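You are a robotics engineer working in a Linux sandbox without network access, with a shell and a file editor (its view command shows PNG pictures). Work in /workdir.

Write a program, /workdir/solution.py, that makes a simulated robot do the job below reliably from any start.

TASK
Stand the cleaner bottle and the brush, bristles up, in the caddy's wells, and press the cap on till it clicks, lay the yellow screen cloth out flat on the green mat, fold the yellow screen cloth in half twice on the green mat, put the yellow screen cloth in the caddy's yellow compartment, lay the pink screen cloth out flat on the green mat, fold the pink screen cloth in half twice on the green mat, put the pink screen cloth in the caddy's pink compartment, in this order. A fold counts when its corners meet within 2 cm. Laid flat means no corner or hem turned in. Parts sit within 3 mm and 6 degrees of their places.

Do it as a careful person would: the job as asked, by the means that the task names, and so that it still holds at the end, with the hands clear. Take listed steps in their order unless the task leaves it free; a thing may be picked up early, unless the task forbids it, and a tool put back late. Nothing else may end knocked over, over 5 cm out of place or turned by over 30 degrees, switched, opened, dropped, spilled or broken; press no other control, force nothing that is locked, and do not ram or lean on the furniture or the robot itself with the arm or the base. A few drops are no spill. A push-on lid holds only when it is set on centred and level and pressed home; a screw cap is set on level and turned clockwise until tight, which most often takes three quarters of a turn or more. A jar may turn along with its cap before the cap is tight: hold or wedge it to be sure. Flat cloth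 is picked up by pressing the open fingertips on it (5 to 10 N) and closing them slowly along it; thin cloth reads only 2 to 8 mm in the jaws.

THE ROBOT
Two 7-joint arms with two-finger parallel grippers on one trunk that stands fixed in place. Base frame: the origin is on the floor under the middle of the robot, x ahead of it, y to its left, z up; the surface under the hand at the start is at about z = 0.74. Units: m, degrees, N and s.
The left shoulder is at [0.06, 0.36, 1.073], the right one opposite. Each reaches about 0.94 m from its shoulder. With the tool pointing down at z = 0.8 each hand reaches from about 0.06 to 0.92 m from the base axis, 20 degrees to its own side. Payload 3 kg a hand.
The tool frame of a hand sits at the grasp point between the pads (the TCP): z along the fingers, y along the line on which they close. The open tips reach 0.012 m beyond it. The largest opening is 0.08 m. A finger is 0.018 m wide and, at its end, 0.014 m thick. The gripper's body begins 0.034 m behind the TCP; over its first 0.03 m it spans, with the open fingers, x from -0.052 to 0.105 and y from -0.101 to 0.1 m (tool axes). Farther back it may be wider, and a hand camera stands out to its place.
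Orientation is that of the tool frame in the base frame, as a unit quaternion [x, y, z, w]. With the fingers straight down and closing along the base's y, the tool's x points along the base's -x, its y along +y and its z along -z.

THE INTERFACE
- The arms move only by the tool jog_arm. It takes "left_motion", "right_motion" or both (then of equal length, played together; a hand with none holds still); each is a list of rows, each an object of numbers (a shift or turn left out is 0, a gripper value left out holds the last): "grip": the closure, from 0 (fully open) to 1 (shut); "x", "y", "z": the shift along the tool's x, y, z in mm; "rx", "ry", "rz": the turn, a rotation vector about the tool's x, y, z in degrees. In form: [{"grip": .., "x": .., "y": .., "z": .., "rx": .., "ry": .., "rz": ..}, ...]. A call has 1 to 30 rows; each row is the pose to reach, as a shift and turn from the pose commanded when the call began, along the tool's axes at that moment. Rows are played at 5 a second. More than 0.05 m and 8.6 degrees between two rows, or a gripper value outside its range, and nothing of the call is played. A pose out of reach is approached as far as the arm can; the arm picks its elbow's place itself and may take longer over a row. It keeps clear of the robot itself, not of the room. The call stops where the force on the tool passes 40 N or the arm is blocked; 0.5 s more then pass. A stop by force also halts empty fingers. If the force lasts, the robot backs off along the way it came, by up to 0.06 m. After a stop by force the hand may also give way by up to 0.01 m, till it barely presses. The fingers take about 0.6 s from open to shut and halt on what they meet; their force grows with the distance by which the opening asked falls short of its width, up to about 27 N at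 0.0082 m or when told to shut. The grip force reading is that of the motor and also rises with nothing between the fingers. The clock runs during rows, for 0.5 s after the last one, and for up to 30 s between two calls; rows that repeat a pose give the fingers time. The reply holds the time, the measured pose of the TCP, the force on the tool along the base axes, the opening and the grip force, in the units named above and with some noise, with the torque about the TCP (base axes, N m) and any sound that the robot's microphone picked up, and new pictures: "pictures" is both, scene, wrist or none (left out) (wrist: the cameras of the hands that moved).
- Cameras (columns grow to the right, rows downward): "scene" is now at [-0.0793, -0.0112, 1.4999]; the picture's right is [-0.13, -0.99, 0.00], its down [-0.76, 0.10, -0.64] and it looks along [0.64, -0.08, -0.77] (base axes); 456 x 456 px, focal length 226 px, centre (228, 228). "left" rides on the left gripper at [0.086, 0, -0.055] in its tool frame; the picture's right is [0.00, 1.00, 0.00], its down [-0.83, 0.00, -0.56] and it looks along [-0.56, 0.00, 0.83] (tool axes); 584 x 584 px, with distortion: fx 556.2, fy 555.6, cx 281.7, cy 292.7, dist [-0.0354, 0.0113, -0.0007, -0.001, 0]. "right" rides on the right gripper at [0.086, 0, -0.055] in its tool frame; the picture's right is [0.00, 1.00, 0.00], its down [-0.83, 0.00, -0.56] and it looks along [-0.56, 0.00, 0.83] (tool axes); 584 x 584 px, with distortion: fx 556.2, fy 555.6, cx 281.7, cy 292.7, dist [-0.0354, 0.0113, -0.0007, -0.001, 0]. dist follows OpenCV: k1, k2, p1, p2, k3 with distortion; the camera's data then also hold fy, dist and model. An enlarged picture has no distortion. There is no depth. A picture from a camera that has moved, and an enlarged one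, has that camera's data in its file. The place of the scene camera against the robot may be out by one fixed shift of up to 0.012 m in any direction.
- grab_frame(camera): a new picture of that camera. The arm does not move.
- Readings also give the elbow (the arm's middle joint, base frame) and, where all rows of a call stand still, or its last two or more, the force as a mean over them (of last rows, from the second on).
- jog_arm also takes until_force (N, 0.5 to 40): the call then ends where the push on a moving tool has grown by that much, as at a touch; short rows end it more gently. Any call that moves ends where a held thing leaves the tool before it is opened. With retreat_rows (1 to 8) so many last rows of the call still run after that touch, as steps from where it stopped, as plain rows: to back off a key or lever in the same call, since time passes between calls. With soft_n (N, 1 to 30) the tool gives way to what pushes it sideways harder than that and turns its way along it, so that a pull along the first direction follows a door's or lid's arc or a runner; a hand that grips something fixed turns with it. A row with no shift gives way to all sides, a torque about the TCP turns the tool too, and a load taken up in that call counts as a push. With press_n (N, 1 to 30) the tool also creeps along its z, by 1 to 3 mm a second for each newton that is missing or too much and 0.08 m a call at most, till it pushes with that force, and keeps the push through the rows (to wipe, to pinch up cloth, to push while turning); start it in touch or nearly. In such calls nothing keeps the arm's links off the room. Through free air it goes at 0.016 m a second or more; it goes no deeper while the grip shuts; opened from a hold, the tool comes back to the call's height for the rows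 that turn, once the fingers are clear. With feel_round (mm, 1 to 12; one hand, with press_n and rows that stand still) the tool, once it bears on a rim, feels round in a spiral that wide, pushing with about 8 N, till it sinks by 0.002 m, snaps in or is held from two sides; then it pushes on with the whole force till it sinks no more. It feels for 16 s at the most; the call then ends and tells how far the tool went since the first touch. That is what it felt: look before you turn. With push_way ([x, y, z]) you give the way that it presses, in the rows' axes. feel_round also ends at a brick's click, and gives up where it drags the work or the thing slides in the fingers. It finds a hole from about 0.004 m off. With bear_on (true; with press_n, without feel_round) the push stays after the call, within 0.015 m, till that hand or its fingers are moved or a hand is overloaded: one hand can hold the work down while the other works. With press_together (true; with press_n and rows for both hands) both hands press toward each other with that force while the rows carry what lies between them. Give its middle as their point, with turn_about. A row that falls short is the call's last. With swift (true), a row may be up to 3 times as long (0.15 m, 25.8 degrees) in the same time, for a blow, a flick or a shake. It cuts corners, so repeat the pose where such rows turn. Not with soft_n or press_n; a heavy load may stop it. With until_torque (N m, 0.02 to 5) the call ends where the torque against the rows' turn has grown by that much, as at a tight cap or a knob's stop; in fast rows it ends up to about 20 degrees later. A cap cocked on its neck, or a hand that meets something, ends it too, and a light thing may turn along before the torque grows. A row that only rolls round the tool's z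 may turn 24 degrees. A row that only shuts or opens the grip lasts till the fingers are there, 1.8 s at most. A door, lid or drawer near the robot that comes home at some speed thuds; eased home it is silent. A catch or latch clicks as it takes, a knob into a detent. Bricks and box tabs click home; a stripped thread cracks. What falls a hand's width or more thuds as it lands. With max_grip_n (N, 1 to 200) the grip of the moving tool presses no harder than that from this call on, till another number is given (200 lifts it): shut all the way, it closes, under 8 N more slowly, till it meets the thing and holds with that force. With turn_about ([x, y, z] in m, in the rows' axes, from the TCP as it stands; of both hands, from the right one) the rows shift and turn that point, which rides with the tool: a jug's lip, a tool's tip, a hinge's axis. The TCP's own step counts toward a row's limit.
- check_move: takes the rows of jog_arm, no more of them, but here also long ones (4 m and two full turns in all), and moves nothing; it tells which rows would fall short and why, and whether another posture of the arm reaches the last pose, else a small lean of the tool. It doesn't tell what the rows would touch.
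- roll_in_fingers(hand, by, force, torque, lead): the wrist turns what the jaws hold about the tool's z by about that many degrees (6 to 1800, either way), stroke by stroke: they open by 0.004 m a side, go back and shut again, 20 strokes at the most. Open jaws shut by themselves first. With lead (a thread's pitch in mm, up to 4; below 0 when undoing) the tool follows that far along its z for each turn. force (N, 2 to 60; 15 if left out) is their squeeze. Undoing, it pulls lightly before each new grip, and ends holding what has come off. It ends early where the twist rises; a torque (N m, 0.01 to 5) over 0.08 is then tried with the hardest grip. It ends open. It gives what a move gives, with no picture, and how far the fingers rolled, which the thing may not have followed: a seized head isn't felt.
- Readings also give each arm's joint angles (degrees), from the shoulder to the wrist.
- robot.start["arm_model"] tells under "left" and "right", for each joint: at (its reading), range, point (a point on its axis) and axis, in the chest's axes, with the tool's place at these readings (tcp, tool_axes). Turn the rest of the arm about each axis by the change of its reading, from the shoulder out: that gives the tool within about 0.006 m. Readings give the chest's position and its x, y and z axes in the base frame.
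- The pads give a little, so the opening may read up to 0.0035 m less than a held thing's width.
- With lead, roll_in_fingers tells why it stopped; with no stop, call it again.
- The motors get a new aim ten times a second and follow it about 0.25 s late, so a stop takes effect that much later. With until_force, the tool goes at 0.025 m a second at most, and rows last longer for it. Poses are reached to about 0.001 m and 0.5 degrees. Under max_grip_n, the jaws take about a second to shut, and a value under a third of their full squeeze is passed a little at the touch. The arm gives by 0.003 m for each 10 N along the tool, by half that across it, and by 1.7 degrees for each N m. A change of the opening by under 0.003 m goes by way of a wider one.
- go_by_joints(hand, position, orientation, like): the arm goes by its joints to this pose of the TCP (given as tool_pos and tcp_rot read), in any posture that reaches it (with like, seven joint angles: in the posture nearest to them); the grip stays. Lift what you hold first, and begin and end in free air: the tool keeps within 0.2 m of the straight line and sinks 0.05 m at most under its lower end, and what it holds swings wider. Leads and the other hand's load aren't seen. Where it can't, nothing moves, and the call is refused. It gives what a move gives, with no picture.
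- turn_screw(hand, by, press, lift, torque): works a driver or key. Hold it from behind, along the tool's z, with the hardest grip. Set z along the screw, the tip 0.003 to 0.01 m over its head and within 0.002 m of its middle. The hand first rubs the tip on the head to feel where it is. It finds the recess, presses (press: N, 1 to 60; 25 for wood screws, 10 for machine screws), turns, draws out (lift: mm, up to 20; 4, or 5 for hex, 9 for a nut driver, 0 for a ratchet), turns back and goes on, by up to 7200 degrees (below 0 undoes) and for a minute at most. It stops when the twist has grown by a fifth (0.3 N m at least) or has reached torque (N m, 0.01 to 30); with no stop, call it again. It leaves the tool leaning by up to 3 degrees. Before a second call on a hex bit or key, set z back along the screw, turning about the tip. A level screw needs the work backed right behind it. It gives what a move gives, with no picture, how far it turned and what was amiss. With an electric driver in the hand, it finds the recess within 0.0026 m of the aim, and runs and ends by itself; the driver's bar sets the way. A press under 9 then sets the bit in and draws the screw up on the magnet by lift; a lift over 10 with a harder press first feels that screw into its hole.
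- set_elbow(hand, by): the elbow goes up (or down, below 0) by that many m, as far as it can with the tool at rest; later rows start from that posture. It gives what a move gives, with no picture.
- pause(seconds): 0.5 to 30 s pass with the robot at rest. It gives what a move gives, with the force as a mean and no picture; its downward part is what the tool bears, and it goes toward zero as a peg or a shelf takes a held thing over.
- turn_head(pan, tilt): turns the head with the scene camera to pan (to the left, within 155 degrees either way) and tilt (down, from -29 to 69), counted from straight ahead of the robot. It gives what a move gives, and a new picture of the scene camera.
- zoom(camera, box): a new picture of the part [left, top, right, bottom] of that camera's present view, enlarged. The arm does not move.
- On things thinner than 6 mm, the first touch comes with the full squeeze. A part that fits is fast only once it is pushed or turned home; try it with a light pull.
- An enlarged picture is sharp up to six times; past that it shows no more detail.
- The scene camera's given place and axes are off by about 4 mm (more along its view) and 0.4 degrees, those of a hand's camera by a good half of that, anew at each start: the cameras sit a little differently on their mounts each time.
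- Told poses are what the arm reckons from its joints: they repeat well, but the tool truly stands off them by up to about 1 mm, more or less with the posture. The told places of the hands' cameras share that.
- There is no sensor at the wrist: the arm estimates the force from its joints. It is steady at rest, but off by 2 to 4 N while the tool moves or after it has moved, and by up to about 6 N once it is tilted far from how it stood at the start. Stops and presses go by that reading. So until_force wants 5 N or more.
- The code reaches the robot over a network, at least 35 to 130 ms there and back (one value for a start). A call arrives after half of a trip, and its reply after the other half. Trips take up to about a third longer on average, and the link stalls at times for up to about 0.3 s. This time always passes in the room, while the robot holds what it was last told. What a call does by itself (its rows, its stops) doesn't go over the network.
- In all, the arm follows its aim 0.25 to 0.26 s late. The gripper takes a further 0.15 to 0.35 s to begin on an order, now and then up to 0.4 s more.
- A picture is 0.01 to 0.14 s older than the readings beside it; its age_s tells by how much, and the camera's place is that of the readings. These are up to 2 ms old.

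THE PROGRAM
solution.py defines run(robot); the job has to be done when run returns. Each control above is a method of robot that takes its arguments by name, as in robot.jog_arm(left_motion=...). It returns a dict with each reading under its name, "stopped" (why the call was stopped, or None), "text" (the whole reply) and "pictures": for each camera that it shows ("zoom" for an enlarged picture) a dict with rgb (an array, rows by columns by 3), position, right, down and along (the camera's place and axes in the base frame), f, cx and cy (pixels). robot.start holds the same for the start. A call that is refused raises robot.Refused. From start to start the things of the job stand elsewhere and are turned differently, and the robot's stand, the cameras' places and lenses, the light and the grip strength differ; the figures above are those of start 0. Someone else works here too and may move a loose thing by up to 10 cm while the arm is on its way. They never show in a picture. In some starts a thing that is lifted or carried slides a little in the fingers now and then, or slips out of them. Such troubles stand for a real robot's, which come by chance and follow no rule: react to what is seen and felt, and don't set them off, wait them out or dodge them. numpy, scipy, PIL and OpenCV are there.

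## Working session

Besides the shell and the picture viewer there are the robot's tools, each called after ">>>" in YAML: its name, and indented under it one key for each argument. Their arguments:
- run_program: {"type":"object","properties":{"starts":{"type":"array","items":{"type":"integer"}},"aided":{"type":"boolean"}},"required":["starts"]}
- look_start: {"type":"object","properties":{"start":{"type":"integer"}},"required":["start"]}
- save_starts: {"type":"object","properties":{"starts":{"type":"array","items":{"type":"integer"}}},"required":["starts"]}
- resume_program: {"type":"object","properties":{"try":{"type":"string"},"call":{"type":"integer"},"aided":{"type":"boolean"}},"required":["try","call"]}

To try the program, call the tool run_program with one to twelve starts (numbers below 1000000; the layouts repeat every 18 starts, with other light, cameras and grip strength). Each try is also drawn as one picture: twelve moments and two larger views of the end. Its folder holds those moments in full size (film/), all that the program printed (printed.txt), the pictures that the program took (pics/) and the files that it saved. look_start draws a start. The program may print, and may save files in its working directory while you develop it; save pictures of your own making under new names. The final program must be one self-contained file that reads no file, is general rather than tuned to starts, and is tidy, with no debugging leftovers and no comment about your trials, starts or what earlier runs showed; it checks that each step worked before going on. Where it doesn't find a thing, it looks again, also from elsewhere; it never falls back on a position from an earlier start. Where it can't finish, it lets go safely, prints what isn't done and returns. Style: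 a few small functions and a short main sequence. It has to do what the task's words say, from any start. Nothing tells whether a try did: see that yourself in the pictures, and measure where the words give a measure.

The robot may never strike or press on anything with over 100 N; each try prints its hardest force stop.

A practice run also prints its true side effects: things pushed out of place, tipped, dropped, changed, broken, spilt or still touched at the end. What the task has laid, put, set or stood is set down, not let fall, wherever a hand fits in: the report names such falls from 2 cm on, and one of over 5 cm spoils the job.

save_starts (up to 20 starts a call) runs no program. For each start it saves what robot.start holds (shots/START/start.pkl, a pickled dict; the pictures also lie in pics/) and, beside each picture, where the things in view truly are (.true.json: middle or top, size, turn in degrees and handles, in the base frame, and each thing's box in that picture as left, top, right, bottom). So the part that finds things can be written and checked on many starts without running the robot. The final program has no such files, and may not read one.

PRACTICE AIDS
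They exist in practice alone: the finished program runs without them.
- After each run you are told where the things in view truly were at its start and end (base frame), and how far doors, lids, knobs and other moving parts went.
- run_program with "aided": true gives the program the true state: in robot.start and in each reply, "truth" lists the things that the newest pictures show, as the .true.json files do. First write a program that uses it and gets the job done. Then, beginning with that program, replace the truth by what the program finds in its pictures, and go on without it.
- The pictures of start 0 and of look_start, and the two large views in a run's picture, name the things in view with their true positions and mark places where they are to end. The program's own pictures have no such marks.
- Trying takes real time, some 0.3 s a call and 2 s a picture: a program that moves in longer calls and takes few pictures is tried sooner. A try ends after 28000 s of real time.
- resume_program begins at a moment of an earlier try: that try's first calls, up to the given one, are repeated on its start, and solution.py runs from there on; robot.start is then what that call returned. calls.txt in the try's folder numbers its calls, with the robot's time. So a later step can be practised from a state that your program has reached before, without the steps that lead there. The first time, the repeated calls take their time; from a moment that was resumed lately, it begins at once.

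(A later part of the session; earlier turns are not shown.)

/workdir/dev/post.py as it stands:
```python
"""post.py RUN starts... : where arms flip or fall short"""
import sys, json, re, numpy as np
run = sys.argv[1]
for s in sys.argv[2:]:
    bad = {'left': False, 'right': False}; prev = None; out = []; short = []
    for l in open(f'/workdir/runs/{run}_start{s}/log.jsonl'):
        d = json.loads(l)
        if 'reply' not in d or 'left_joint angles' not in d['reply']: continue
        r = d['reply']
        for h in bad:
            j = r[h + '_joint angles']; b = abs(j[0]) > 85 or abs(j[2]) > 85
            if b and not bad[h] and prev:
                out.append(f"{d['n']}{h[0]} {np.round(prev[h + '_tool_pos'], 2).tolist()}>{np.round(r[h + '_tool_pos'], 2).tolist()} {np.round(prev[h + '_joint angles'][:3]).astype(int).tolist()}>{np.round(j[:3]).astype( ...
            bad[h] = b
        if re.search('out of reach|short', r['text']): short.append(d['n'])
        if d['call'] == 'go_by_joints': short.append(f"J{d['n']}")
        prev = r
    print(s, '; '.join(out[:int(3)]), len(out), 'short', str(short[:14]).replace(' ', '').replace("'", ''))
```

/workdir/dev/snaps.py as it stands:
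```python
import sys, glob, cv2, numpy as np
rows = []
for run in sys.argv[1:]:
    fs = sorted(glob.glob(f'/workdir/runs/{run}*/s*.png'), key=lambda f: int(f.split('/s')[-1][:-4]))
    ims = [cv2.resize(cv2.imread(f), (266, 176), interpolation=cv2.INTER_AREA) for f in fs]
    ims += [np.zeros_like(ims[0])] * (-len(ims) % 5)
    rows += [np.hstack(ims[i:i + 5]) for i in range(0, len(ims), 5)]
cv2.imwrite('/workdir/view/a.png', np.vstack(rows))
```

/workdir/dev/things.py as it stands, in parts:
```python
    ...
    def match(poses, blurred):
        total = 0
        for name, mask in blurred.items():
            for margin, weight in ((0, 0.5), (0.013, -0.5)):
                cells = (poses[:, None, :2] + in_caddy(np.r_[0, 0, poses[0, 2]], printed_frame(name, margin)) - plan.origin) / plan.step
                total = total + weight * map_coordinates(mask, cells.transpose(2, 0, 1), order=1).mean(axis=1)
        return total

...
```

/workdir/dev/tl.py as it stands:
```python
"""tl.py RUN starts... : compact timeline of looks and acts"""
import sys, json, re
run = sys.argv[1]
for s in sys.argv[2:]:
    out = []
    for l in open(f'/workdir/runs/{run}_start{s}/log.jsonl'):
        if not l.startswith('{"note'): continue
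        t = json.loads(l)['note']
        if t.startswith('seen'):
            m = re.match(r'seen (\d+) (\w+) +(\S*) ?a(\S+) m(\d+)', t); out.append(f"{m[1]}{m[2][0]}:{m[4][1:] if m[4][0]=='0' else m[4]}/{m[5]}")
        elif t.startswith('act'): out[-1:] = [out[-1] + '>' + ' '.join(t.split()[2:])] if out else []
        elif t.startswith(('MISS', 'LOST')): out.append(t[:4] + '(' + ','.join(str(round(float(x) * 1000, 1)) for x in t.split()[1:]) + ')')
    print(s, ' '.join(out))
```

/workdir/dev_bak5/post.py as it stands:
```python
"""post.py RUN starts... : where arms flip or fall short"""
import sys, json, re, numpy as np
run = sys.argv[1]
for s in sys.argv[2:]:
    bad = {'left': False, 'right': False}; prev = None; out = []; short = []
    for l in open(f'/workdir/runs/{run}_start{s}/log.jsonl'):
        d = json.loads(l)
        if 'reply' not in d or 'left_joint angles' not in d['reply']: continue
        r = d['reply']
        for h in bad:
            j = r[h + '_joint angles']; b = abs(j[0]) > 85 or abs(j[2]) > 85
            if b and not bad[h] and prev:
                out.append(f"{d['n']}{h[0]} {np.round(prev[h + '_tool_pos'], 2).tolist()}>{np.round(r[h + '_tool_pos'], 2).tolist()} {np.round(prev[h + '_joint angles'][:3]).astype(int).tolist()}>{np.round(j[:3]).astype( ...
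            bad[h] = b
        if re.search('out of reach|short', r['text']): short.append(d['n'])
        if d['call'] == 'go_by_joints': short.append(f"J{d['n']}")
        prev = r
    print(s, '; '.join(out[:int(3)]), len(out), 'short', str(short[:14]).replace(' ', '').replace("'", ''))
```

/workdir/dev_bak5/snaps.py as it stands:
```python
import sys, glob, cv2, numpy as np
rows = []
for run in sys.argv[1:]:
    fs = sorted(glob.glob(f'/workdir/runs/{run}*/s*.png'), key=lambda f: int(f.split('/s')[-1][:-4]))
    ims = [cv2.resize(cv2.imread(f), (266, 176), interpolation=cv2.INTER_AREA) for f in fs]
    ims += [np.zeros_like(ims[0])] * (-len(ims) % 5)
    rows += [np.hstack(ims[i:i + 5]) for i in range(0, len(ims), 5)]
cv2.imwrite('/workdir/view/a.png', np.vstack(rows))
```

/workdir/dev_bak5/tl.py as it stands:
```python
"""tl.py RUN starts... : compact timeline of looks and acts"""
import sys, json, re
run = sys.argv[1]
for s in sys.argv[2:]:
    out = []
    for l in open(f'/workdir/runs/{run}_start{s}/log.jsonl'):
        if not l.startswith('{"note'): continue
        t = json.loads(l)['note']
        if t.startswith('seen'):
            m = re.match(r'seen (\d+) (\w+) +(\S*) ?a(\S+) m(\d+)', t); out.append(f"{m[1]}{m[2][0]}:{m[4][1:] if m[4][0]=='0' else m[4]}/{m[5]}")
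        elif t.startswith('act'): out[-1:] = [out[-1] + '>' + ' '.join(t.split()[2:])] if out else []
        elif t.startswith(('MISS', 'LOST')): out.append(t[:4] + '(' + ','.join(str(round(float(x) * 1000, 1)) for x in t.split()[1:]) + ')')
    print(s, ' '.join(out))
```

>>> run_program:
  starts: [48,49,50,51,52,53,54,55,56,57,58,59]
  aided: true

```text
start 48: the program ran to its end; ended at 429 s after 165 calls; force stops 0; side effects: none; picture: runs/047_start48/film.png
truly, at the start (base frame, m): cleaning caddy middle [0.635, -0.235, 0.758], turned -90.0 degrees; screen cleaner bottle middle [0.585, -0.235, 0.803], turned -90.0 degrees; dusting brush middle [0.685, -0.175, 0.791], turned -90.0 degrees; bottle cap middle [0.49, -0.17, 0.76], turned 90.0 degrees; yellow screen cloth middle [0.538, 0.408, 0.758], its own corners [[0.478, 0.339, 0.741], [0.527, 0.414, 0.741], [0.584, 0.508, 0.741], [0.621, 0.435, 0.753]], 21% lying open; green mat top [0.657, -0.025, 0.74], turned -90.0 degrees; caddy's yellow compartment top [0.538, -0.208, 0.744], turned -90.0 degrees; pink screen cloth middle [0.775, 0.404, 0.761], its own corners [[0.684, 0.355, 0.741], [0.719, 0.463, 0.742], [0.732, 0.504, 0.769], [0.848, 0.328, 0.767]], 27% lying open; caddy's pink compartment top [0.732, -0.208, 0.744], turned -90.0 degrees; orange t-shirt middle [0.621, -0.496, 0.793], its own corners (two of the hem, then the upper outer ends) [[0.741, -0.476, 0.795], [0.737, -0.541, 0.79], [0.65, -0.567, 0.791], [0.655, -0.425, 0.793]], the middle of its top edge [0.746, -0.497, 0.789], 28% lying open; folded orange t-shirt middle [0.63, -0.503, 0.771], turned -89.0 degrees; folded orange t-shirt middle [0.639, -0.498, 0.75], turned -91.0 degrees
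truly, at the end (base frame, m): cleaning caddy middle [0.635, -0.235, 0.758], turned -90.0 degrees; screen cleaner bottle middle [0.585, -0.235, 0.803], turned -90.0 degrees; dusting brush middle [0.725, -0.193, 0.758], turned -115.0 degrees; bottle cap middle [0.49, -0.17, 0.76], turned 90.0 degrees; yellow screen cloth middle [0.585, 0.108, 0.743], its own corners [[0.433, 0.041, 0.741], [0.439, 0.056, 0.742], [0.649, 0.26, 0.741], [0.621, 0.257, 0.741]], 53% lying open; green mat top [0.657, -0.025, 0.74], turned -90.0 degrees; caddy's yellow compartment top [0.538, -0.208, 0.744], turned -90.0 degrees; pink screen cloth middle [0.775, 0.404, 0.761], its own corners [[0.684, 0.355, 0.741], [0.719, 0.463, 0.742], [0.732, 0.504, 0.769], [0.848, 0.328, 0.767]], 27% lying open; caddy's pink compartment top [0.732, -0.208, 0.744], turned -90.0 degrees; orange t-shirt middle [0.621, -0.496, 0.793], its own corners (two of the hem, then the upper outer ends) [[0.741, -0.476, 0.795], [0.737, -0.541, 0.79], [0.65, -0.567, 0.791], [0.655, -0.425, 0.793]], the middle of its top edge [0.746, -0.497, 0.789], 28% lying open; folded orange t-shirt middle [0.63, -0.503, 0.771], turned -89.0 degrees; folded orange t-shirt middle [0.639, -0.498, 0.75], turned -91.0 degrees

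start 49: the program ran to its end; ended at 526 s after 205 calls; force stops 3, the hardest at 40 N; side effects: none; picture: runs/047_start49/film.png
truly, at the start (base frame, m): cleaning caddy middle [0.727, -0.235, 0.758], turned -80.0 degrees; screen cleaner bottle middle [0.678, -0.244, 0.803], turned -80.0 degrees; dusting brush middle [0.766, -0.168, 0.791], turned -80.0 degrees; bottle cap middle [0.573, -0.195, 0.76], turned 100.0 degrees; yellow screen cloth middle [0.589, 0.358, 0.758], its own corners [[0.529, 0.288, 0.741], [0.577, 0.364, 0.741], [0.634, 0.458, 0.741], [0.671, 0.385, 0.753]], 21% lying open; green mat top [0.707, -0.075, 0.74], turned -90.0 degrees; caddy's yellow compartment top [0.627, -0.225, 0.744], turned -80.0 degrees; pink screen cloth middle [0.825, 0.354, 0.761], its own corners [[0.734, 0.305, 0.741], [0.77, 0.413, 0.742], [0.782, 0.453, 0.769], [0.899, 0.278, 0.767]], 27% lying open; caddy's pink compartment top [0.818, -0.193, 0.744], turned -80.0 degrees
truly, at the end (base frame, m): cleaning caddy middle [0.727, -0.235, 0.758], turned -80.0 degrees; screen cleaner bottle middle [0.678, -0.244, 0.803], turned -80.0 degrees; dusting brush middle [0.766, -0.168, 0.791], turned -80.0 degrees; bottle cap middle [0.573, -0.195, 0.76], turned 100.0 degrees; yellow screen cloth middle [0.596, 0.102, 0.749], its own corners [[0.607, -0.054, 0.741], [0.537, -0.024, 0.741], [0.564, 0.261, 0.741], [0.65, 0.151, 0.741]], 39% lying open; green mat top [0.707, -0.075, 0.74], turned -90.0 degrees; caddy's yellow compartment top [0.627, -0.225, 0.744], turned -80.0 degrees; pink screen cloth middle [0.765, 0.387, 0.757], its own corners [[0.74, 0.448, 0.741], [0.69, 0.429, 0.748], [0.853, 0.453, 0.741], [0.809, 0.394, 0.741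]], 23% lying open; caddy's pink compartment top [0.818, -0.193, 0.744], turned -80.0 degrees
Stopped time cap

start 50: the program ran to its end; ended at 363 s after 137 calls; force stops 0; side effects: none; picture: runs/047_start50/film.png
truly, at the start (base frame, m): cleaning caddy middle [0.577, -0.256, 0.758], turned -88.0 degrees; screen cleaner bottle middle [0.527, -0.257, 0.803], turned -88.0 degrees; dusting brush middle [0.625, -0.194, 0.791], turned -88.0 degrees; bottle cap middle [0.43, -0.195, 0.76], turned 92.0 degrees; yellow screen cloth middle [0.438, 0.358, 0.758], its own corners [[0.378, 0.289, 0.741], [0.427, 0.364, 0.741], [0.484, 0.458, 0.741], [0.521, 0.385, 0.753]], 21% lying open; green mat top [0.557, -0.075, 0.74], turned -90.0 degrees; caddy's yellow compartment top [0.479, -0.232, 0.744], turned -88.0 degrees; pink screen cloth middle [0.759, 0.355, 0.758], its own corners [[0.66, 0.337, 0.769], [0.723, 0.44, 0.741], [0.754, 0.485, 0.754], [0.854, 0.242, 0.741]], 36% lying open; caddy's pink compartment top [0.673, -0.225, 0.744], turned -88.0 degrees; orange t-shirt middle [0.521, -0.546, 0.793], its own corners (two of the hem, then the upper outer ends) [[0.641, -0.526, 0.795], [0.637, -0.591, 0.79], [0.55, -0.617, 0.791], [0.555, -0.475, 0.793]], the middle of its top edge [0.646, -0.547, 0.789], 28% lying open
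truly, at the end (base frame, m): cleaning caddy middle [0.577, -0.256, 0.758], turned -88.0 degrees; screen cleaner bottle middle [0.527, -0.257, 0.803], turned -88.0 degrees; dusting brush middle [0.671, -0.204, 0.758], turned -104.0 degrees; bottle cap middle [0.43, -0.195, 0.76], turned 92.0 degrees; yellow screen cloth middle [0.539, 0.087, 0.743], its own corners [[0.609, 0.238, 0.742], [0.586, 0.238, 0.748], [0.384, 0.025, 0.741], [0.397, 0.039, 0.761]], 52% lying open; green mat top [0.557, -0.075, 0.74], turned -90.0 degrees; caddy's yellow compartment top [0.479, -0.232, 0.744], turned -88.0 degrees; pink screen cloth middle [0.759, 0.355, 0.758], its own corners [[0.66, 0.337, 0.769], [0.723, 0.44, 0.741], [0.754, 0.485, 0.754], [0.854, 0.242, 0.741]], 36% lying open; caddy's pink compartment top [0.673, -0.225, 0.744], turned -88.0 degrees; orange t-shirt middle [0.521, -0.546, 0.793], its own corners (two of the hem, then the upper outer ends) [[0.641, -0.526, 0.795], [0.637, -0.591, 0.79], [0.55, -0.617, 0.791], [0.555, -0.475, 0.793]], the middle of its top edge [0.646, -0.547, 0.789], 28% lying open; folded orange t-shirt middle [0.53, -0.553, 0.771], turned -89.0 degrees; folded orange t-shirt middle [0.539, -0.548, 0.75], turned -91.0 degrees

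start 51: the program ran to its end; ended at 525 s after 196 calls; force stops 0; side effects: none; picture: runs/047_start51/film.png
truly, at the start (base frame, m): cleaning caddy middle [0.693, -0.237, 0.758], turned -76.0 degrees; screen cleaner bottle middle [0.645, -0.249, 0.803], turned -76.0 degrees; dusting brush middle [0.727, -0.166, 0.791], turned -76.0 degrees; bottle cap middle [0.537, -0.21, 0.76], turned 104.0 degrees; yellow screen cloth middle [0.538, 0.358, 0.758], its own corners [[0.478, 0.289, 0.741], [0.527, 0.364, 0.741], [0.584, 0.458, 0.741], [0.621, 0.385, 0.753]], 21% lying open; green mat top [0.657, -0.075, 0.74], turned -90.0 degrees; caddy's yellow compartment top [0.593, -0.235, 0.744], turned -76.0 degrees; pink screen cloth middle [0.813, 0.392, 0.758], its own corners [[0.737, 0.334, 0.775], [0.748, 0.464, 0.741], [0.778, 0.507, 0.743], [0.87, 0.329, 0.765]], 31% lying open; caddy's pink compartment top [0.781, -0.187, 0.744], turned -76.0 degrees; orange t-shirt middle [0.621, -0.546, 0.793], its own corners (two of the hem, then the upper outer ends) [[0.741, -0.526, 0.795], [0.737, -0.591, 0.79], [0.65, -0.617, 0.791], [0.655, -0.475, 0.793]], the middle of its top edge [0.746, -0.547, 0.789], 28% lying open; folded orange t-shirt middle [0.63, -0.553, 0.771], turned -89.0 degrees; folded orange t-shirt middle [0.639, -0.548, 0.75], turned -91.0 degrees
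truly, at the end (base frame, m): cleaning caddy middle [0.693, -0.237, 0.758], turned -76.0 degrees; screen cleaner bottle middle [0.645, -0.249, 0.803], turned -76.0 degrees; dusting brush middle [0.727, -0.166, 0.791], turned -76.0 degrees; bottle cap middle [0.537, -0.21, 0.76], turned 104.0 degrees; yellow screen cloth middle [0.536, 0.121, 0.742], its own corners [[0.703, 0.0, 0.741], [0.422, -0.041, 0.741], [0.368, 0.245, 0.729], [0.642, 0.268, 0.741]], 99% lying open; green mat top [0.657, -0.075, 0.74], turned -90.0 degrees; caddy's yellow compartment top [0.593, -0.235, 0.744], turned -76.0 degrees; pink screen cloth middle [0.813, 0.392, 0.758], its own corners [[0.737, 0.334, 0.775], [0.748, 0.464, 0.741], [0.778, 0.507, 0.743], [0.87, 0.329, 0.765]], 31% lying open
Stopped time cap

start 52: the program crashed; ended at 521 s after 203 calls; force stops 4, the hardest at 40 N; side effects: none; picture: runs/047_start52/film.png
truly, at the start (base frame, m): cleaning caddy middle [0.58, -0.187, 0.758], turned -83.0 degrees; screen cleaner bottle middle [0.53, -0.192, 0.803], turned -83.0 degrees; dusting brush middle [0.622, -0.121, 0.791], turned -83.0 degrees; bottle cap middle [0.428, -0.139, 0.76], turned 97.0 degrees; yellow screen cloth middle [0.489, 0.408, 0.758], its own corners [[0.429, 0.338, 0.741], [0.477, 0.414, 0.741], [0.534, 0.508, 0.741], [0.571, 0.435, 0.753]], 21% lying open; green mat top [0.607, -0.025, 0.74], turned -90.0 degrees; caddy's yellow compartment top [0.48, -0.171, 0.744], turned -83.0 degrees; pink screen cloth middle [0.767, 0.415, 0.76], its own corners [[0.703, 0.361, 0.782], [0.692, 0.469, 0.761], [0.714, 0.518, 0.741], [0.83, 0.346, 0.758]], 27% lying open; caddy's pink compartment top [0.673, -0.149, 0.744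], turned -83.0 degrees; orange t-shirt middle [0.57, -0.497, 0.793], its own corners (two of the hem, then the upper outer ends) [[0.691, -0.476, 0.795], [0.687, -0.541, 0.79], [0.6, -0.568, 0.791], [0.605, -0.425, 0.793]], the middle of its top edge [0.696, -0.497, 0.789], 28% lying open; folded orange t-shirt middle [0.58, -0.503, 0.771], turned -89.0 degrees; folded orange t-shirt middle [0.588, -0.498, 0.75], turned -91.0 degrees
truly, at the end (base frame, m): cleaning caddy middle [0.58, -0.187, 0.758], turned -83.0 degrees; screen cleaner bottle middle [0.53, -0.192, 0.803], turned -83.0 degrees; dusting brush middle [0.622, -0.121, 0.791], turned -83.0 degrees; bottle cap middle [0.428, -0.139, 0.76], turned 97.0 degrees; yellow screen cloth middle [0.477, 0.086, 0.745], its own corners [[0.515, 0.174, 0.741], [0.527, 0.166, 0.745], [0.528, 0.173, 0.748], [0.5, 0.177, 0.748]], 28% lying open; green mat top [0.607, -0.025, 0.74], turned -90.0 degrees; caddy's yellow compartment top [0.48, -0.171, 0.744], turned -83.0 degrees; pink screen cloth middle [0.722, 0.496, 0.758], its own corners [[0.725, 0.48, 0.753], [0.662, 0.571, 0.741], [0.781, 0.511, 0.741], [0.744, 0.405, 0.741]], 24% lying open
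Traceback (most recent call last):
  File "solution.py", line 1508, in run
    bench.move({hand: [()] for hand in SIDE}, opening=0.08)
    ~~~~~~~~~~^^^^^^^^^^^^^^^^^^^^^^^^^^^^^^^^^^^^^^^^^^^^^
  File "solution.py", line 115, in move
    reply = self.play({hand: path[first:first + 30] for hand, path in paths.items()}, dict.fromkeys(paths, [opening] * 30),
  File "solution.py", line 84, in play
    self.state = self.robot.jog_arm(**{name: value for name, value in options.items() if value is not None})
                 ~~~~~~~~~~~~~~~~~~^^^^^^^^^^^^^^^^^^^^^^^^^^^^^^^^^^^^^^^^^^^^^^^^^^^^^^^^^^^^^^^^^^^^^^^^^
  File "solution.py", line 1387, in call
    if self._t > P['cap']: P['cap'] = 1e9; raise Failed('time cap')
                                           ^^^^^^^^^^^^^^^^^^^^^^^^
<run_path>.Failed: time cap

start 53: the program ran to its end; ended at 328 s after 145 calls; force stops 0; side effects: none; picture: runs/047_start53/film.png
truly, at the start (base frame, m): cleaning caddy middle [0.58, -0.352, 0.758], turned -83.0 degrees; screen cleaner bottle middle [0.53, -0.358, 0.803], turned -83.0 degrees; dusting brush middle [0.623, -0.287, 0.791], turned -83.0 degrees; bottle cap middle [0.429, -0.304, 0.76], turned 97.0 degrees; yellow screen cloth middle [0.439, 0.258, 0.758], its own corners [[0.379, 0.188, 0.741], [0.427, 0.264, 0.741], [0.484, 0.358, 0.741], [0.521, 0.285, 0.753]], 21% lying open; green mat top [0.557, -0.175, 0.74], turned -90.0 degrees; caddy's yellow compartment top [0.481, -0.336, 0.744], turned -83.0 degrees; pink screen cloth middle [0.723, 0.239, 0.758], its own corners [[0.637, 0.207, 0.777], [0.686, 0.326, 0.741], [0.74, 0.366, 0.744], [0.777, 0.154, 0.741]], 32% lying open; caddy's pink compartment top [0.673, -0.314, 0.744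], turned -83.0 degrees; orange t-shirt middle [0.52, -0.647, 0.793], its own corners (two of the hem, then the upper outer ends) [[0.641, -0.626, 0.795], [0.637, -0.691, 0.79], [0.55, -0.718, 0.791], [0.555, -0.575, 0.793]], the middle of its top edge [0.646, -0.647, 0.789], 28% lying open; folded orange t-shirt middle [0.53, -0.653, 0.771], turned -89.0 degrees
truly, at the end (base frame, m): cleaning caddy middle [0.58, -0.352, 0.758], turned -83.0 degrees; screen cleaner bottle middle [0.53, -0.358, 0.803], turned -83.0 degrees; dusting brush middle [0.623, -0.287, 0.791], turned -83.0 degrees; bottle cap middle [0.429, -0.304, 0.76], turned 97.0 degrees; yellow screen cloth middle [0.543, 0.001, 0.745], its own corners [[0.596, 0.137, 0.741], [0.412, -0.055, 0.741], [0.412, -0.054, 0.743], [0.58, 0.133, 0.742]], 43% lying open; green mat top [0.557, -0.175, 0.74], turned -90.0 degrees; caddy's yellow compartment top [0.481, -0.336, 0.744], turned -83.0 degrees; pink screen cloth middle [0.676, 0.359, 0.757], its own corners [[0.7, 0.308, 0.741], [0.631, 0.403, 0.741], [0.704, 0.351, 0.742], [0.696, 0.305, 0.743]], 26% lying open; caddy's pink compartment top [0.673, -0.314, 0.744], turned -83.0 degrees; orange t-shirt middle [0.52, -0.647, 0.793], its own corners (two of the hem, then the upper outer ends) [[0.641, -0.626, 0.795], [0.637, -0.691, 0.79], [0.55, -0.718, 0.791], [0.555, -0.575, 0.793]], the middle of its top edge [0.646, -0.647, 0.789], 28% lying open; folded orange t-shirt middle [0.53, -0.653, 0.771], turned -89.0 degrees; folded orange t-shirt middle [0.538, -0.648, 0.75], turned -91.0 degrees

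start 54: the program ran to its end; ended at 304 s after 121 calls; force stops 0; side effects: none; picture: runs/047_start54/film.png
truly, at the start (base frame, m): cleaning caddy middle [0.688, -0.433, 0.758], turned -89.0 degrees; screen cleaner bottle middle [0.638, -0.433, 0.803], turned -89.0 degrees; dusting brush middle [0.738, -0.372, 0.791], turned -89.0 degrees; bottle cap middle [0.543, -0.369, 0.76], turned 91.0 degrees; yellow screen cloth middle [0.539, 0.208, 0.758], its own corners [[0.479, 0.138, 0.741], [0.527, 0.214, 0.741], [0.584, 0.308, 0.741], [0.621, 0.235, 0.753]], 21% lying open; green mat top [0.657, -0.225, 0.74], turned -90.0 degrees; caddy's yellow compartment top [0.591, -0.407, 0.744], turned -89.0 degrees; pink screen cloth middle [0.832, 0.232, 0.762], its own corners [[0.754, 0.172, 0.772], [0.758, 0.3, 0.741], [0.788, 0.344, 0.754], [0.906, 0.176, 0.754]], 26% lying open; caddy's pink compartment top [0.785, -0.405, 0.744], turned -89.0 degrees
truly, at the end (base frame, m): cleaning caddy middle [0.688, -0.433, 0.758], turned -89.0 degrees; yellow screen cloth middle [0.564, 0.0, 0.744], its own corners [[0.638, 0.069, 0.742], [0.637, 0.065, 0.743], [0.627, 0.069, 0.746], [0.627, 0.072, 0.741]], 28% lying open; green mat top [0.657, -0.225, 0.74], turned -90.0 degrees; pink screen cloth middle [0.832, 0.232, 0.762], its own corners [[0.754, 0.172, 0.772], [0.758, 0.3, 0.741], [0.788, 0.344, 0.754], [0.906, 0.176, 0.754]], 26% lying open

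start 55: the program ran to its end; ended at 400 s after 163 calls; force stops 1, the hardest at 40 N; side effects: none; picture: runs/047_start55/film.png
truly, at the start (base frame, m): cleaning caddy middle [0.597, -0.235, 0.758], turned -82.0 degrees; screen cleaner bottle middle [0.547, -0.242, 0.803], turned -82.0 degrees; dusting brush middle [0.638, -0.168, 0.791], turned -82.0 degrees; bottle cap middle [0.444, -0.191, 0.76], turned 98.0 degrees; yellow screen cloth middle [0.438, 0.358, 0.758], its own corners [[0.378, 0.289, 0.741], [0.427, 0.364, 0.741], [0.484, 0.458, 0.741], [0.521, 0.385, 0.753]], 21% lying open; green mat top [0.557, -0.075, 0.74], turned -90.0 degrees; caddy's yellow compartment top [0.497, -0.222, 0.744], turned -82.0 degrees; pink screen cloth middle [0.72, 0.359, 0.76], its own corners [[0.653, 0.307, 0.777], [0.654, 0.413, 0.741], [0.693, 0.491, 0.765], [0.781, 0.287, 0.759]], 30% lying open; caddy's pink compartment top [0.689, -0.194, 0.744], turned -82.0 degrees
truly, at the end (base frame, m): cleaning caddy middle [0.597, -0.235, 0.758], turned -82.0 degrees; screen cleaner bottle middle [0.547, -0.242, 0.803], turned -82.0 degrees; dusting brush middle [0.639, -0.168, 0.791], turned -87.0 degrees; bottle cap middle [0.444, -0.191, 0.76], turned 98.0 degrees; yellow screen cloth middle [0.518, 0.031, 0.744], its own corners [[0.586, -0.041, 0.745], [0.579, -0.041, 0.741], [0.588, -0.036, 0.741], [0.59, -0.038, 0.742]], 27% lying open; green mat top [0.557, -0.075, 0.74], turned -90.0 degrees; caddy's yellow compartment top [0.497, -0.222, 0.744], turned -82.0 degrees; pink screen cloth middle [0.683, 0.447, 0.757], its own corners [[0.68, 0.412, 0.741], [0.675, 0.514, 0.741], [0.677, 0.39, 0.741], [0.697, 0.433, 0.781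]], 22% lying open

start 56: the program ran to its end; ended at 400 s after 158 calls; force stops 1, the hardest at 40 N; side effects: none; picture: runs/047_start56/film.png
truly, at the start (base frame, m): cleaning caddy middle [0.675, -0.333, 0.758], turned -80.0 degrees; screen cleaner bottle middle [0.626, -0.342, 0.803], turned -80.0 degrees; dusting brush middle [0.714, -0.265, 0.791], turned -80.0 degrees; bottle cap middle [0.521, -0.295, 0.76], turned 100.0 degrees; yellow screen cloth middle [0.538, 0.258, 0.758], its own corners [[0.478, 0.189, 0.741], [0.527, 0.264, 0.741], [0.584, 0.358, 0.741], [0.621, 0.285, 0.753]], 21% lying open; green mat top [0.657, -0.175, 0.74], turned -90.0 degrees; caddy's yellow compartment top [0.575, -0.324, 0.744], turned -80.0 degrees; pink screen cloth middle [0.824, 0.206, 0.759], its own corners [[0.733, 0.167, 0.765], [0.771, 0.276, 0.741], [0.799, 0.341, 0.743], [0.884, 0.15, 0.741]], 35% lying open; caddy's pink compartment top [0.766, -0.29, 0.744], turned -80.0 degrees; orange t-shirt middle [0.621, -0.646, 0.793], its own corners (two of the hem, then the upper outer ends) [[0.741, -0.626, 0.795], [0.737, -0.691, 0.79], [0.65, -0.717, 0.791], [0.655, -0.575, 0.793]], the middle of its top edge [0.746, -0.647, 0.789], 28% lying open; folded orange t-shirt middle [0.63, -0.653, 0.771], turned -89.0 degrees
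truly, at the end (base frame, m): cleaning caddy middle [0.675, -0.333, 0.758], turned -80.0 degrees; screen cleaner bottle middle [0.626, -0.342, 0.803], turned -80.0 degrees; dusting brush middle [0.714, -0.265, 0.791], turned -80.0 degrees; bottle cap middle [0.521, -0.295, 0.76], turned 100.0 degrees; yellow screen cloth middle [0.532, 0.004, 0.743], its own corners [[0.599, 0.076, 0.741], [0.592, 0.076, 0.747], [0.604, 0.072, 0.743], [0.606, 0.071, 0.742]], 28% lying open; green mat top [0.657, -0.175, 0.74], turned -90.0 degrees; caddy's yellow compartment top [0.575, -0.324, 0.744], turned -80.0 degrees; pink screen cloth middle [0.771, 0.275, 0.76], its own corners [[0.774, 0.309, 0.741], [0.807, 0.34, 0.743], [0.758, 0.278, 0.741], [0.739, 0.273, 0.741]], 21% lying open

start 57: the program ran to its end; ended at 498 s after 192 calls; force stops 3, the hardest at 40 N; side effects: none; picture: runs/047_start57/film.png
truly, at the start (base frame, m): cleaning caddy middle [0.591, -0.241, 0.758], turned -90.0 degrees; screen cleaner bottle middle [0.541, -0.241, 0.803], turned -90.0 degrees; dusting brush middle [0.641, -0.181, 0.791], turned -90.0 degrees; bottle cap middle [0.446, -0.176, 0.76], turned 90.0 degrees; yellow screen cloth middle [0.488, 0.358, 0.758], its own corners [[0.428, 0.289, 0.741], [0.477, 0.364, 0.741], [0.534, 0.458, 0.741], [0.571, 0.385, 0.753]], 21% lying open; green mat top [0.607, -0.075, 0.74], turned -90.0 degrees; caddy's yellow compartment top [0.494, -0.214, 0.744], turned -90.0 degrees; pink screen cloth middle [0.725, 0.354, 0.761], its own corners [[0.634, 0.305, 0.741], [0.669, 0.413, 0.742], [0.682, 0.454, 0.769], [0.798, 0.278, 0.767]], 27% lying open; caddy's pink compartment top [0.688, -0.213, 0.744],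 turned -90.0 degrees; orange t-shirt middle [0.571, -0.546, 0.793], its own corners (two of the hem, then the upper outer ends) [[0.691, -0.526, 0.795], [0.687, -0.591, 0.79], [0.6, -0.617, 0.791], [0.605, -0.475, 0.793]], the middle of its top edge [0.696, -0.547, 0.789], 28% lying open
truly, at the end (base frame, m): cleaning caddy middle [0.591, -0.241, 0.758], turned -90.0 degrees; screen cleaner bottle middle [0.541, -0.241, 0.803], turned -90.0 degrees; dusting brush middle [0.641, -0.181, 0.791], turned -89.0 degrees; bottle cap middle [0.446, -0.176, 0.76], turned 90.0 degrees; yellow screen cloth middle [0.521, 0.011, 0.745], its own corners [[0.604, 0.063, 0.742], [0.603, 0.066, 0.741], [0.579, 0.082, 0.741], [0.594, 0.074, 0.743]], 28% lying open; green mat top [0.607, -0.075, 0.74], turned -90.0 degrees; caddy's yellow compartment top [0.494, -0.214, 0.744], turned -90.0 degrees; pink screen cloth middle [0.745, 0.453, 0.762], its own corners [[0.66, 0.426, 0.741], [0.699, 0.45, 0.741], [0.805, 0.424, 0.741], [0.83, 0.418, 0.759]], 20% lying open; caddy's pink compartment top [0.688, -0.213, 0.744], turned -90.0 degrees; orange t-shirt middle [0.571, -0.546, 0.793], its own corners (two of the hem, then the upper outer ends) [[0.691, -0.526, 0.795], [0.687, -0.591, 0.79], [0.6, -0.617, 0.791], [0.605, -0.475, 0.793]], the middle of its top edge [0.696, -0.547, 0.789], 28% lying open; folded orange t-shirt middle [0.58, -0.553, 0.771], turned -89.0 degrees; folded orange t-shirt middle [0.589, -0.548, 0.75], turned -91.0 degrees

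start 58: the program ran to its end; ended at 429 s after 177 calls; force stops 3, the hardest at 40 N; side effects: none; picture: runs/047_start58/film.png
truly, at the start (base frame, m): cleaning caddy middle [0.638, -0.297, 0.758], turned -96.0 degrees; screen cleaner bottle middle [0.588, -0.292, 0.803], turned -96.0 degrees; dusting brush middle [0.694, -0.243, 0.791], turned -96.0 degrees; bottle cap middle [0.501, -0.217, 0.76], turned 84.0 degrees; yellow screen cloth middle [0.488, 0.308, 0.758], its own corners [[0.428, 0.239, 0.741], [0.477, 0.314, 0.741], [0.534, 0.408, 0.741], [0.571, 0.335, 0.753]], 21% lying open; green mat top [0.607, -0.125, 0.74], turned -90.0 degrees; caddy's yellow compartment top [0.545, -0.26, 0.744], turned -96.0 degrees; pink screen cloth middle [0.725, 0.304, 0.761], its own corners [[0.634, 0.255, 0.741], [0.67, 0.363, 0.742], [0.682, 0.404, 0.769], [0.798, 0.228, 0.767]], 27% lying open; caddy's pink compartment top [0.738, -0.282, 0.744], turned -96.0 degrees; orange t-shirt middle [0.571, -0.596, 0.793], its own corners (two of the hem, then the upper outer ends) [[0.691, -0.576, 0.795], [0.687, -0.641, 0.79], [0.6, -0.667, 0.791], [0.605, -0.525, 0.793]], the middle of its top edge [0.696, -0.597, 0.789], 28% lying open; folded orange t-shirt middle [0.58, -0.603, 0.771], turned -89.0 degrees
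truly, at the end (base frame, m): cleaning caddy middle [0.638, -0.297, 0.758], turned -96.0 degrees; screen cleaner bottle middle [0.588, -0.292, 0.803], turned -96.0 degrees; dusting brush middle [0.694, -0.243, 0.791], turned -96.0 degrees; bottle cap middle [0.501, -0.217, 0.76], turned 84.0 degrees; yellow screen cloth middle [0.533, -0.003, 0.745], its own corners [[0.623, 0.05, 0.742], [0.618, 0.044, 0.741], [0.596, 0.065, 0.741], [0.602, 0.056, 0.746]], 27% lying open; green mat top [0.607, -0.125, 0.74], turned -90.0 degrees; caddy's yellow compartment top [0.545, -0.26, 0.744], turned -96.0 degrees; pink screen cloth middle [0.747, 0.415, 0.757], its own corners [[0.692, 0.36, 0.741], [0.76, 0.465, 0.741], [0.74, 0.385, 0.743], [0.774, 0.361, 0.78]], 19% lying open; caddy's pink compartment top [0.738, -0.282, 0.744], turned -96.0 degrees; orange t-shirt middle [0.571, -0.596, 0.793], its own corners (two of the hem, then the upper outer ends) [[0.691, -0.576, 0.795], [0.687, -0.641, 0.79], [0.6, -0.667, 0.791], [0.605, -0.525, 0.793]], the middle of its top edge [0.696, -0.597, 0.789], 28% lying open; folded orange t-shirt middle [0.58, -0.603, 0.771], turned -89.0 degrees; folded orange t-shirt middle [0.589, -0.598, 0.75], turned -91.0 degrees

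start 59: the program ran to its end; ended at 530 s after 205 calls; force stops 0; side effects: none; picture: runs/047_start59/film.png
truly, at the start (base frame, m): cleaning caddy middle [0.726, -0.244, 0.758], turned -95.0 degrees; screen cleaner bottle middle [0.676, -0.24, 0.803], turned -95.0 degrees; dusting brush middle [0.781, -0.188, 0.791], turned -95.0 degrees; bottle cap middle [0.587, -0.167, 0.76], turned 85.0 degrees; yellow screen cloth middle [0.588, 0.358, 0.758], its own corners [[0.528, 0.289, 0.741], [0.577, 0.364, 0.741], [0.634, 0.458, 0.741], [0.671, 0.385, 0.753]], 21% lying open; green mat top [0.707, -0.075, 0.74], turned -90.0 degrees; caddy's yellow compartment top [0.631, -0.209, 0.744], turned -95.0 degrees; pink screen cloth middle [0.825, 0.354, 0.761], its own corners [[0.734, 0.305, 0.741], [0.769, 0.413, 0.742], [0.782, 0.454, 0.769], [0.898, 0.278, 0.767]], 27% lying open; caddy's pink compartment top [0.825, -0.225, 0.744], turned -95.0 degrees; orange t-shirt middle [0.671, -0.546, 0.793], its own corners (two of the hem, then the upper outer ends) [[0.791, -0.526, 0.795], [0.787, -0.591, 0.79], [0.7, -0.617, 0.791], [0.705, -0.475, 0.793]], the middle of its top edge [0.796, -0.547, 0.789], 28% lying open; folded orange t-shirt middle [0.68, -0.553, 0.771], turned -89.0 degrees; folded orange t-shirt middle [0.689, -0.548, 0.75], turned -91.0 degrees
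truly, at the end (base frame, m): cleaning caddy middle [0.726, -0.244, 0.758], turned -95.0 degrees; screen cleaner bottle middle [0.676, -0.24, 0.803], turned -95.0 degrees; dusting brush middle [0.781, -0.188, 0.791], turned -95.0 degrees; bottle cap middle [0.587, -0.167, 0.76], turned 85.0 degrees; yellow screen cloth middle [0.622, 0.059, 0.749], its own corners [[0.596, 0.123, 0.741], [0.493, -0.047, 0.742], [0.634, -0.077, 0.741], [0.681, 0.138, 0.742]], 66% lying open; green mat top [0.707, -0.075, 0.74], turned -90.0 degrees; caddy's yellow compartment top [0.631, -0.209, 0.744], turned -95.0 degrees; pink screen cloth middle [0.762, 0.386, 0.757], its own corners [[0.684, 0.402, 0.741], [0.72, 0.418, 0.745], [0.778, 0.474, 0.741], [0.835, 0.435, 0.741]], 21% lying open; caddy's pink compartment top [0.825, -0.225, 0.744], turned -95.0 degrees
Stopped time cap
```

```bash
cd /workdir; python3 dev/tl.py 047 48 49 50 51 52 53 54 55 56 57 58 59; python3 dev/post.py 047 48 49 50 51 52 53 54 55 56 57 58 59 | cut -c1-260; cat dev/folds.py
```

```text
48 0p:.27/40>aside 1y:.21/36>drag 2y:.39/43>drag 3y:.42/84>h0.2 MISS(5.3,0.4) 4y:.43/49>h0.3 5y:.62/85>c1.4 6y:.99/18>c2.4 7y:.94/9>c2.5 8y:.99/5>C2.4 9y:.77/3>turn 10y:.73/10>C0.7 11y:.69/39>turn-176 12y:.67/34>c1.8 MISS(0.0,0.0) 13y:.70/19>c2.1 MISS(0.0,0.0) 14y:.69/29>h0.9 15y:.99/8>fold1 16y:.51/16>end
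49 0p:.28/39>drag 1p:.21/48>aside 2y:.20/34>drag 3y:.33/24>drag 4y:.32/36>drag 5y:.33/94>drag 6y:.34/113>drag 7y:.30/99>drag 8y:.26/50>drag 9y:.31/98>drag 10y:.35/120>drag 11y:.33/93>x0.2 12y:.36/52>drag 13y:.29/111>drag 14y:.34/42>h0.5 MISS(0.0,2.6) 15y:.42/68>c1.8 16y:.52/58>c0.8 17y:.50/54>h0.4 18y:.51/79>h0.4 19y:.48/64>h0.3
50 0p:.37/31>aside 1y:.21/36>drag 2y:.37/58>c1.0 3y:.65/70>c2.0 4y:.87/21>h0.9 5y:.95/9>turn-87 6y:.95/14>c2.2 7y:.98/9>c2.3 8y:1.00/6>C2.5 9y:1.01/7>turn 10y:.83/10>C2.5 11y:.98/7>fold1 12y:.51/15>fold2 MISS(2.3) 13y:.51/17>end
51 0p:.30/57>aside 1y:.21/34>drag 2y:.46/116>h0.5 3y:.75/24>h0.9 4y:.83/9>c2.0 5y:.93/11>c2.5 MISS(0.0,2.5) 6y:.97/20>h0.9 MISS(0.0,13.9) 7y:.90/21>turn-11 8y:.90/19>h0.9 9y:.96/17>c2.2 MISS(0.0,2.5) 10y:.97/18>h1.0 MISS(0.0,2.5) 11y:.94/19>turn-4 12y:.94/18>h0.6 13y:.95/46>c2.0 14y:.95/25>h0.9 15y:.98/12>drag MISS(0.0) 16y:.99/14>c2.5 MISS(0.0,3.4) 17y:.98/17>turn2 18y:.98/17>c0.8 19y:.99/16> 20y:.99/16>c2.4 MISS(0.0,2.5)
52 0p:.27/48>drag 1p:.23/39>aside 2y:.21/33>drag 3y:.43/26>h0.8 LOST(0.0,2.6) 4y:.26/35>drag 5y:.40/50>c1.6 MISS(3.8,0.0) 6y:.46/62>c1.0 7y:.84/17>c2.3 8y:.98/8>C2.2 9y:.97/8>turn 10y:.85/25>C2.2 11y:.99/7>c2.3 12y:.98/9>c1.9 13y:.96/10>c2.6 14y:.98/6>fold1 15y:.51/4>fold2 MISS(4.8,13.9) 16y:.27/12>stow
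53 0p:.32/40>drag 1p:.24/19>drag 2p:.25/19>aside 3y:.21/33>drag 4y:.45/36>c2.0 5y:.97/19>c2.2 6y:.97/8>C2.1 7y:.97/11>turn 8y:.87/16>C2.4 9y:.99/5>C2.3 10y:.99/6>fold1 11y:.52/7>fold2 MISS(3.9,0.0) MISS(4.2,12.9) 12y:.42/17>end
54 0p:.25/60>aside 1y:.21/34>drag 2y:.39/41>h0.9 3y:.60/82>c2.4 4y:1.00/5>C2.5 5y:.99/5>turn 6y:.95/14>C2.3 7y:.97/9>C2.2 8y:1.00/5>fold1 9y:.50/5>fold2 10y:.26/6>stow
55 0p:.30/35>drag 1p:.20/40>aside 2y:.21/36>drag 3y:.56/54>h0.7 4y:.64/26>c1.1 5y:.74/30>c2.1 MISS(4.8,0.4) 6y:.79/28>c2.2 7y:.86/27>c2.0 8y:1.00/8>C2.4 9y:1.01/6>turn 10y:.96/9>C2.5 11y:1.01/5>fold1 12y:.52/3>fold2 13y:.27/4>stow
56 0p:.34/37>drag 1p:.29/14>drag 2p:.20/20>aside 3y:.21/35>drag 4y:.42/92>c0.3 5y:.64/60>c2.4 6y:1.00/4>C2.4 7y:.99/8>turn 8y:.98/5>C2.4 9y:.97/12>C2.4 10y:.96/12>c2.4 11y:.99/5>fold1 12y:.51/6>fold2 13y:.26/6>stow
57 0p:.27/41>drag 1p:.19/27>aside 2y:.21/33>drag 3y:.38/70>x0.2 4y:.34/228>drag MISS(0.0) 5y:.33/301>drag 6y:.28/31>drag 7y:.36/52>x0.1 MISS(3.2,0.0) 8y:.34/38>drag 9y:.34/217>h0.3 10y:.54/69>turn-28 11y:.58/96>h0.5 12y:.60/33>turn-81 13y:.63/26>h0.9 14y:.96/16>c2.6 15y:.99/11> 16y:.99/11>fold1 17y:.51/4>fold2 MISS(4.5,2.6) 18y:.28/15>end
58 0p:.27/41>drag 1p:.18/22>aside 2y:.21/35>drag 3y:.51/32>h0.5 4y:.72/19>c1.4 5y:.96/7>c2.6 6y:.98/14>c2.4 7y:.89/22>c2.5 8y:1.00/3>c2.5 9y:.97/11>C2.6 10y:.97/7>turn 11y:.84/8>c2.2 12y:1.00/6>fold1 13y:.51/4>fold2 MISS(4.7,2.9) 14y:.27/14>end
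59 0p:.27/39>drag 1p:.20/24>aside 2y:.21/35>drag 3y:.42/49>h0.8 4y:.45/22>h0.6 5y:.65/22>turn-87 6y:.58/30>h0.6 7y:.76/8>c2.0 8y:.76/21>c2.4 9y:.92/4>c2.5 10y:.94/3>c2.5 11y:.89/5>c2.6 12y:.95/3>c2.7 13y:.87/6>c2.6 14y:.81/5>c2.6 MISS(2.5,0.0) 15y:.80/5>c2.4 16y:.64/13>c2.6 17y:.89/4>drag 18y:.38/83>h0.5
48  0 short [J17,J60,J84,J86,J122,J152]
49  0 short [J66,J88,116,J133]
50  0 short [J39,J41,J60,J101,J114,J116]
51  0 short [J51,J61,J88,J123,J136,J149,J184,J187]
52  0 short [33,J37,J49,J82,J84,J115,J128,J130,J156,J195]
53  0 short [J46,J48,J89,J91,J104,J106]
54  0 short [J17,J52,J54,114,115,116,117]
55  0 short [J37,J39,J52,J62,J86,J99,J101,J132,J153,154]
56  0 short [10,J35,J59,J78,J92,J116,J148]
57  0 short [32,J57,J69,J100,J125,J150,190]
58  0 short [J51,J64,J77,J90,J92,J116,J135,J174]
59  0 short [J54,J100,J103,J149,J159,J193]
"""folds.py RUN starts... : the truth after each fold"""
import sys, json, re, numpy as np
from itertools import combinations
run = sys.argv[1]
for s in sys.argv[2:]:
    N = [json.loads(l) for l in open(f'/workdir/runs/{run}_start{s}/log.jsonl') if l.startswith('{"note')]
    print('==', s, [d['note'] for d in N if d['note'].startswith('variant')])
    act, extra = None, []
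    for d in N:
        t = d['note']
        if t.startswith('act'): act, extra, n0 = (t.split() + [''])[2], [], d['n']
        elif t.startswith(('held', 'hang', 'laid', 'MISS', 'over')): extra.append(t.split()[0] + ' ' + ' '.join(str(round(float(x) * 1000, 1)) for x in t.split()[1:3] if x[0] == '0'))
        elif t.startswith('shape') and act in ('fold1', 'fold2', 'stow'):
            print('  ', n0, act, '|'.join(extra), '->', t[6:])
```

```bash
cd /workdir; python3 dev/folds.py 047 48 50 52 53 54 55 56 57 58 | grep -v "==" | cut -c1-170; cat > dev/rel.py <<'EOF'
import sys, json, re, glob, numpy as np
R = []
for d in sorted(glob.glob(f'/workdir/runs/{sys.argv[1]}_start*')):
    N = [json.loads(l)['note'] for l in open(d + '/log.jsonl') if l.startswith('{"note')]
    before, act, V, miss = None, None, None, False
    for t in N:
        if t.startswith('seen'):
            m = re.match(r'seen (\d+) (\w+) +(\S*) ?a(\S+) m(\d+)', t)
            if V and not miss and act[0] in 'cC' and float(act[1:]) >= 1.8 and float(m[4]) > 0.6: R.append((d[-2:] + '.' + m[1], V, before, float(m[4]), int(m[5])))
            before, V, miss = float(m[4]), None, False
        elif t.startswith('act'): act = (t.split() + ['-'])[2]
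        elif t.startswith('draw'): V = json.loads(t[5:])
        elif t.startswith(('MISS', 'LOST')): miss = True
good = lambda r: r[3] >= 0.975 and r[4] <= 10
print(len(R), 'good', sum(map(good, R)))
for k in R[0][1]:
    print(k, {v: f"{sum(good(r) for r in R if r[1][k] == v)}/{sum(r[1][k] == v for r in R)} m{np.median([r[4] for r in R if r[1][k] == v]):.0f} a{np.median([r[3] for r in R if r[1][k] == v]):.2f}" for v in sorted({r[1][k] for r in R})})
if len(sys.argv) > 2:
    for r in R:
        if not good(r): print(r[0], [round(v * 1000) if v < 1 else v for v in r[1].values()], r[2:], end=' | ')
EOF
python3 dev/rel.py 047 1; python3 dev/snaps.py 047_start52 047_start53 047_start54 047_start55 047_start56 047_start57 047_start58
```

```text
   153 fold1 held 2.7 2.7 -> 16 yellow 0.53 [16, 28, 271, 286, 293, 308] [149, 297, 146, 308] 16
   117 fold1 held 2.9 2.7 -> 12 yellow 0.52 [23, 28, 273, 289, 291, 307] [150, 298, 147, 306] 15
   127 fold2 MISS 2.3 -> 13 yellow 0.52 [24, 28, 275, 291, 294, 310] [146, 294, 148, 311] 17
   157 fold1 held 2.6 2.6 -> 15 yellow 0.5 [13, 15, 284, 290, 298, 304] [148, 300, 145, 304] 4
   167 fold2 MISS 4.8 13.9|held 4.8 5.0 -> 16 yellow 0.28 [10, 15, 16, 16, 28, 29] [148, 154, 155, 163] 12
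   107 fold1 held 2.7 2.7 -> 11 yellow 0.53 [5, 6, 292, 294, 297, 299] [151, 299, 151, 300] 7
   119 fold2 MISS 3.9 0.0|MISS 4.2 12.9 -> 12 yellow 0.43 [2, 17, 251, 252, 265, 266] [154, 218, 154, 272] 17
   83 fold1 held 2.5 2.5 -> 9 yellow 0.52 [6, 6, 293, 294, 297, 298] [146, 297, 147, 297] 5
   93 fold2 held 5.0 5.0 -> 10 yellow 0.28 [4, 6, 11, 11, 12, 12] [150, 148, 158, 151] 6
   119 fold1 held 2.4 2.8 -> 12 yellow 0.54 [4, 9, 294, 294, 296, 296] [150, 301, 150, 302] 3
   133 fold2 held 4.8 5.6 -> 13 yellow 0.27 [3, 6, 7, 9, 11, 12] [158, 151, 149, 150] 4
   117 fold1 held 2.6 2.6 -> 12 yellow 0.52 [5, 12, 289, 291, 299, 301] [148, 297, 146, 299] 6
   128 fold2 held 7.2 4.8 -> 13 yellow 0.28 [2, 7, 7, 8, 11, 13] [149, 152, 151, 155] 6
   151 fold1 held 2.6 2.6 -> 17 yellow 0.53 [6, 7, 288, 291, 291, 294] [149, 301, 150, 295] 4
   163 fold2 MISS 4.5 2.6|held 4.2 4.5 -> 18 yellow 0.28 [3, 12, 15, 17, 29, 31] [154, 157, 164, 149] 15
   136 fold1 held 2.5 2.9 -> 13 yellow 0.53 [6, 7, 293, 296, 298, 301] [148, 297, 149, 302] 4
   146 fold2 MISS 4.7 2.9|held 4.0 4.7 -> 14 yellow 0.27 [8, 12, 21, 22, 30, 31] [154, 148, 172, 150] 14
50 good 22
apart {0: '8/17 m6 a0.98', 0.014: '14/33 m8 a0.97'}
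h {0.018: '10/29 m8 a0.97', 0.028: '12/21 m6 a0.98'}
tilt {15: '7/24 m8 a0.96', 21: '15/26 m6 a0.98'}
ajar {0.005: '11/28 m8 a0.97', 0.013: '11/22 m6 a0.98'}
back {0: '12/26 m8 a0.97', 0.012: '10/24 m7 a0.97'}
loose {0: '15/21 m6 a0.99', 0.006: '7/29 m8 a0.97'}
48.7 [14, 18, 15, 5, 12, 6] (0.99, 0.94, 9) | 48.9 [0, 28, 15, 5, 12, 6] (0.99, 0.77, 3) | 50.4 [0, 18, 15, 5, 12, 0] (0.65, 0.87, 21) | 51.5 [14, 18, 21, 13, 0, 0] (0.83, 0.93, 11) | 51.14 [0, 18, 21, 5, 0, 6] (0.95, 0.95, 25) | 52.9 [0, 18, 15, 5, 0, 6] (0.98, 0.97, 8) | 52.13 [14, 18, 15, 5, 0, 0] (0.98, 0.96, 10) | 53.5 [14, 28, 21, 13, 12, 6] (0.45, 0.97, 19) | 53.6 [14, 28, 21, 13, 0, 6] (0.97, 0.97, 8) | 53.7 [14, 18, 15, 5, 0, 6] (0.97, 0.97, 11) | 54.7 [14, 28, 21, 13, 12, 6] (0.95, 0.97, 9) | 55.7 [0, 28, 15, 5, 0, 0] (0.79, 0.86, 27) | 56.9 [14, 18, 21, 5, 12, 6] (0.98, 0.97, 12) | 56.10 [14, 28, 15, 13, 12, 6] (0.97, 0.96, 12) | 57.15 [14, 18, 15, 5, 12, 6] (0.96, 0.99, 11) | 58.6 [0, 18, 15, 13, 0, 6] (0.96, 0.98, 14) | 58.7 [14, 18, 15, 5, 0, 6] (0.98, 0.89, 22) | 58.9 [14, 28, 21, 5, 0, 6] (1.0, 0.97, 11) | 58.10 [14, 18, 15, 13, 12, 6] (0.97, 0.97, 7) | 59.8 [14, 18, 21, 5, 0, 6] (0.76, 0.76, 21) | 59.9 [0, 18, 15, 13, 12, 6] (0.76, 0.92, 4) | 59.10 [14, 28, 21, 13, 0, 6] (0.92, 0.94, 3) | 59.11 [14, 28, 15, 13, 12, 6] (0.94, 0.89, 5) | 59.12 [14, 18, 15, 5, 12, 0] (0.89, 0.95, 3) | 59.13 [14, 18, 15, 5, 0, 0] (0.95, 0.87, 6) | 59.14 [14, 18, 21, 5, 0, 6] (0.87, 0.81, 5) | 59.16 [0, 18, 15, 13, 12, 6] (0.8, 0.64, 13) | 59.17 [0, 18, 21, 5, 12, 6] (0.64, 0.89, 4) | 
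```

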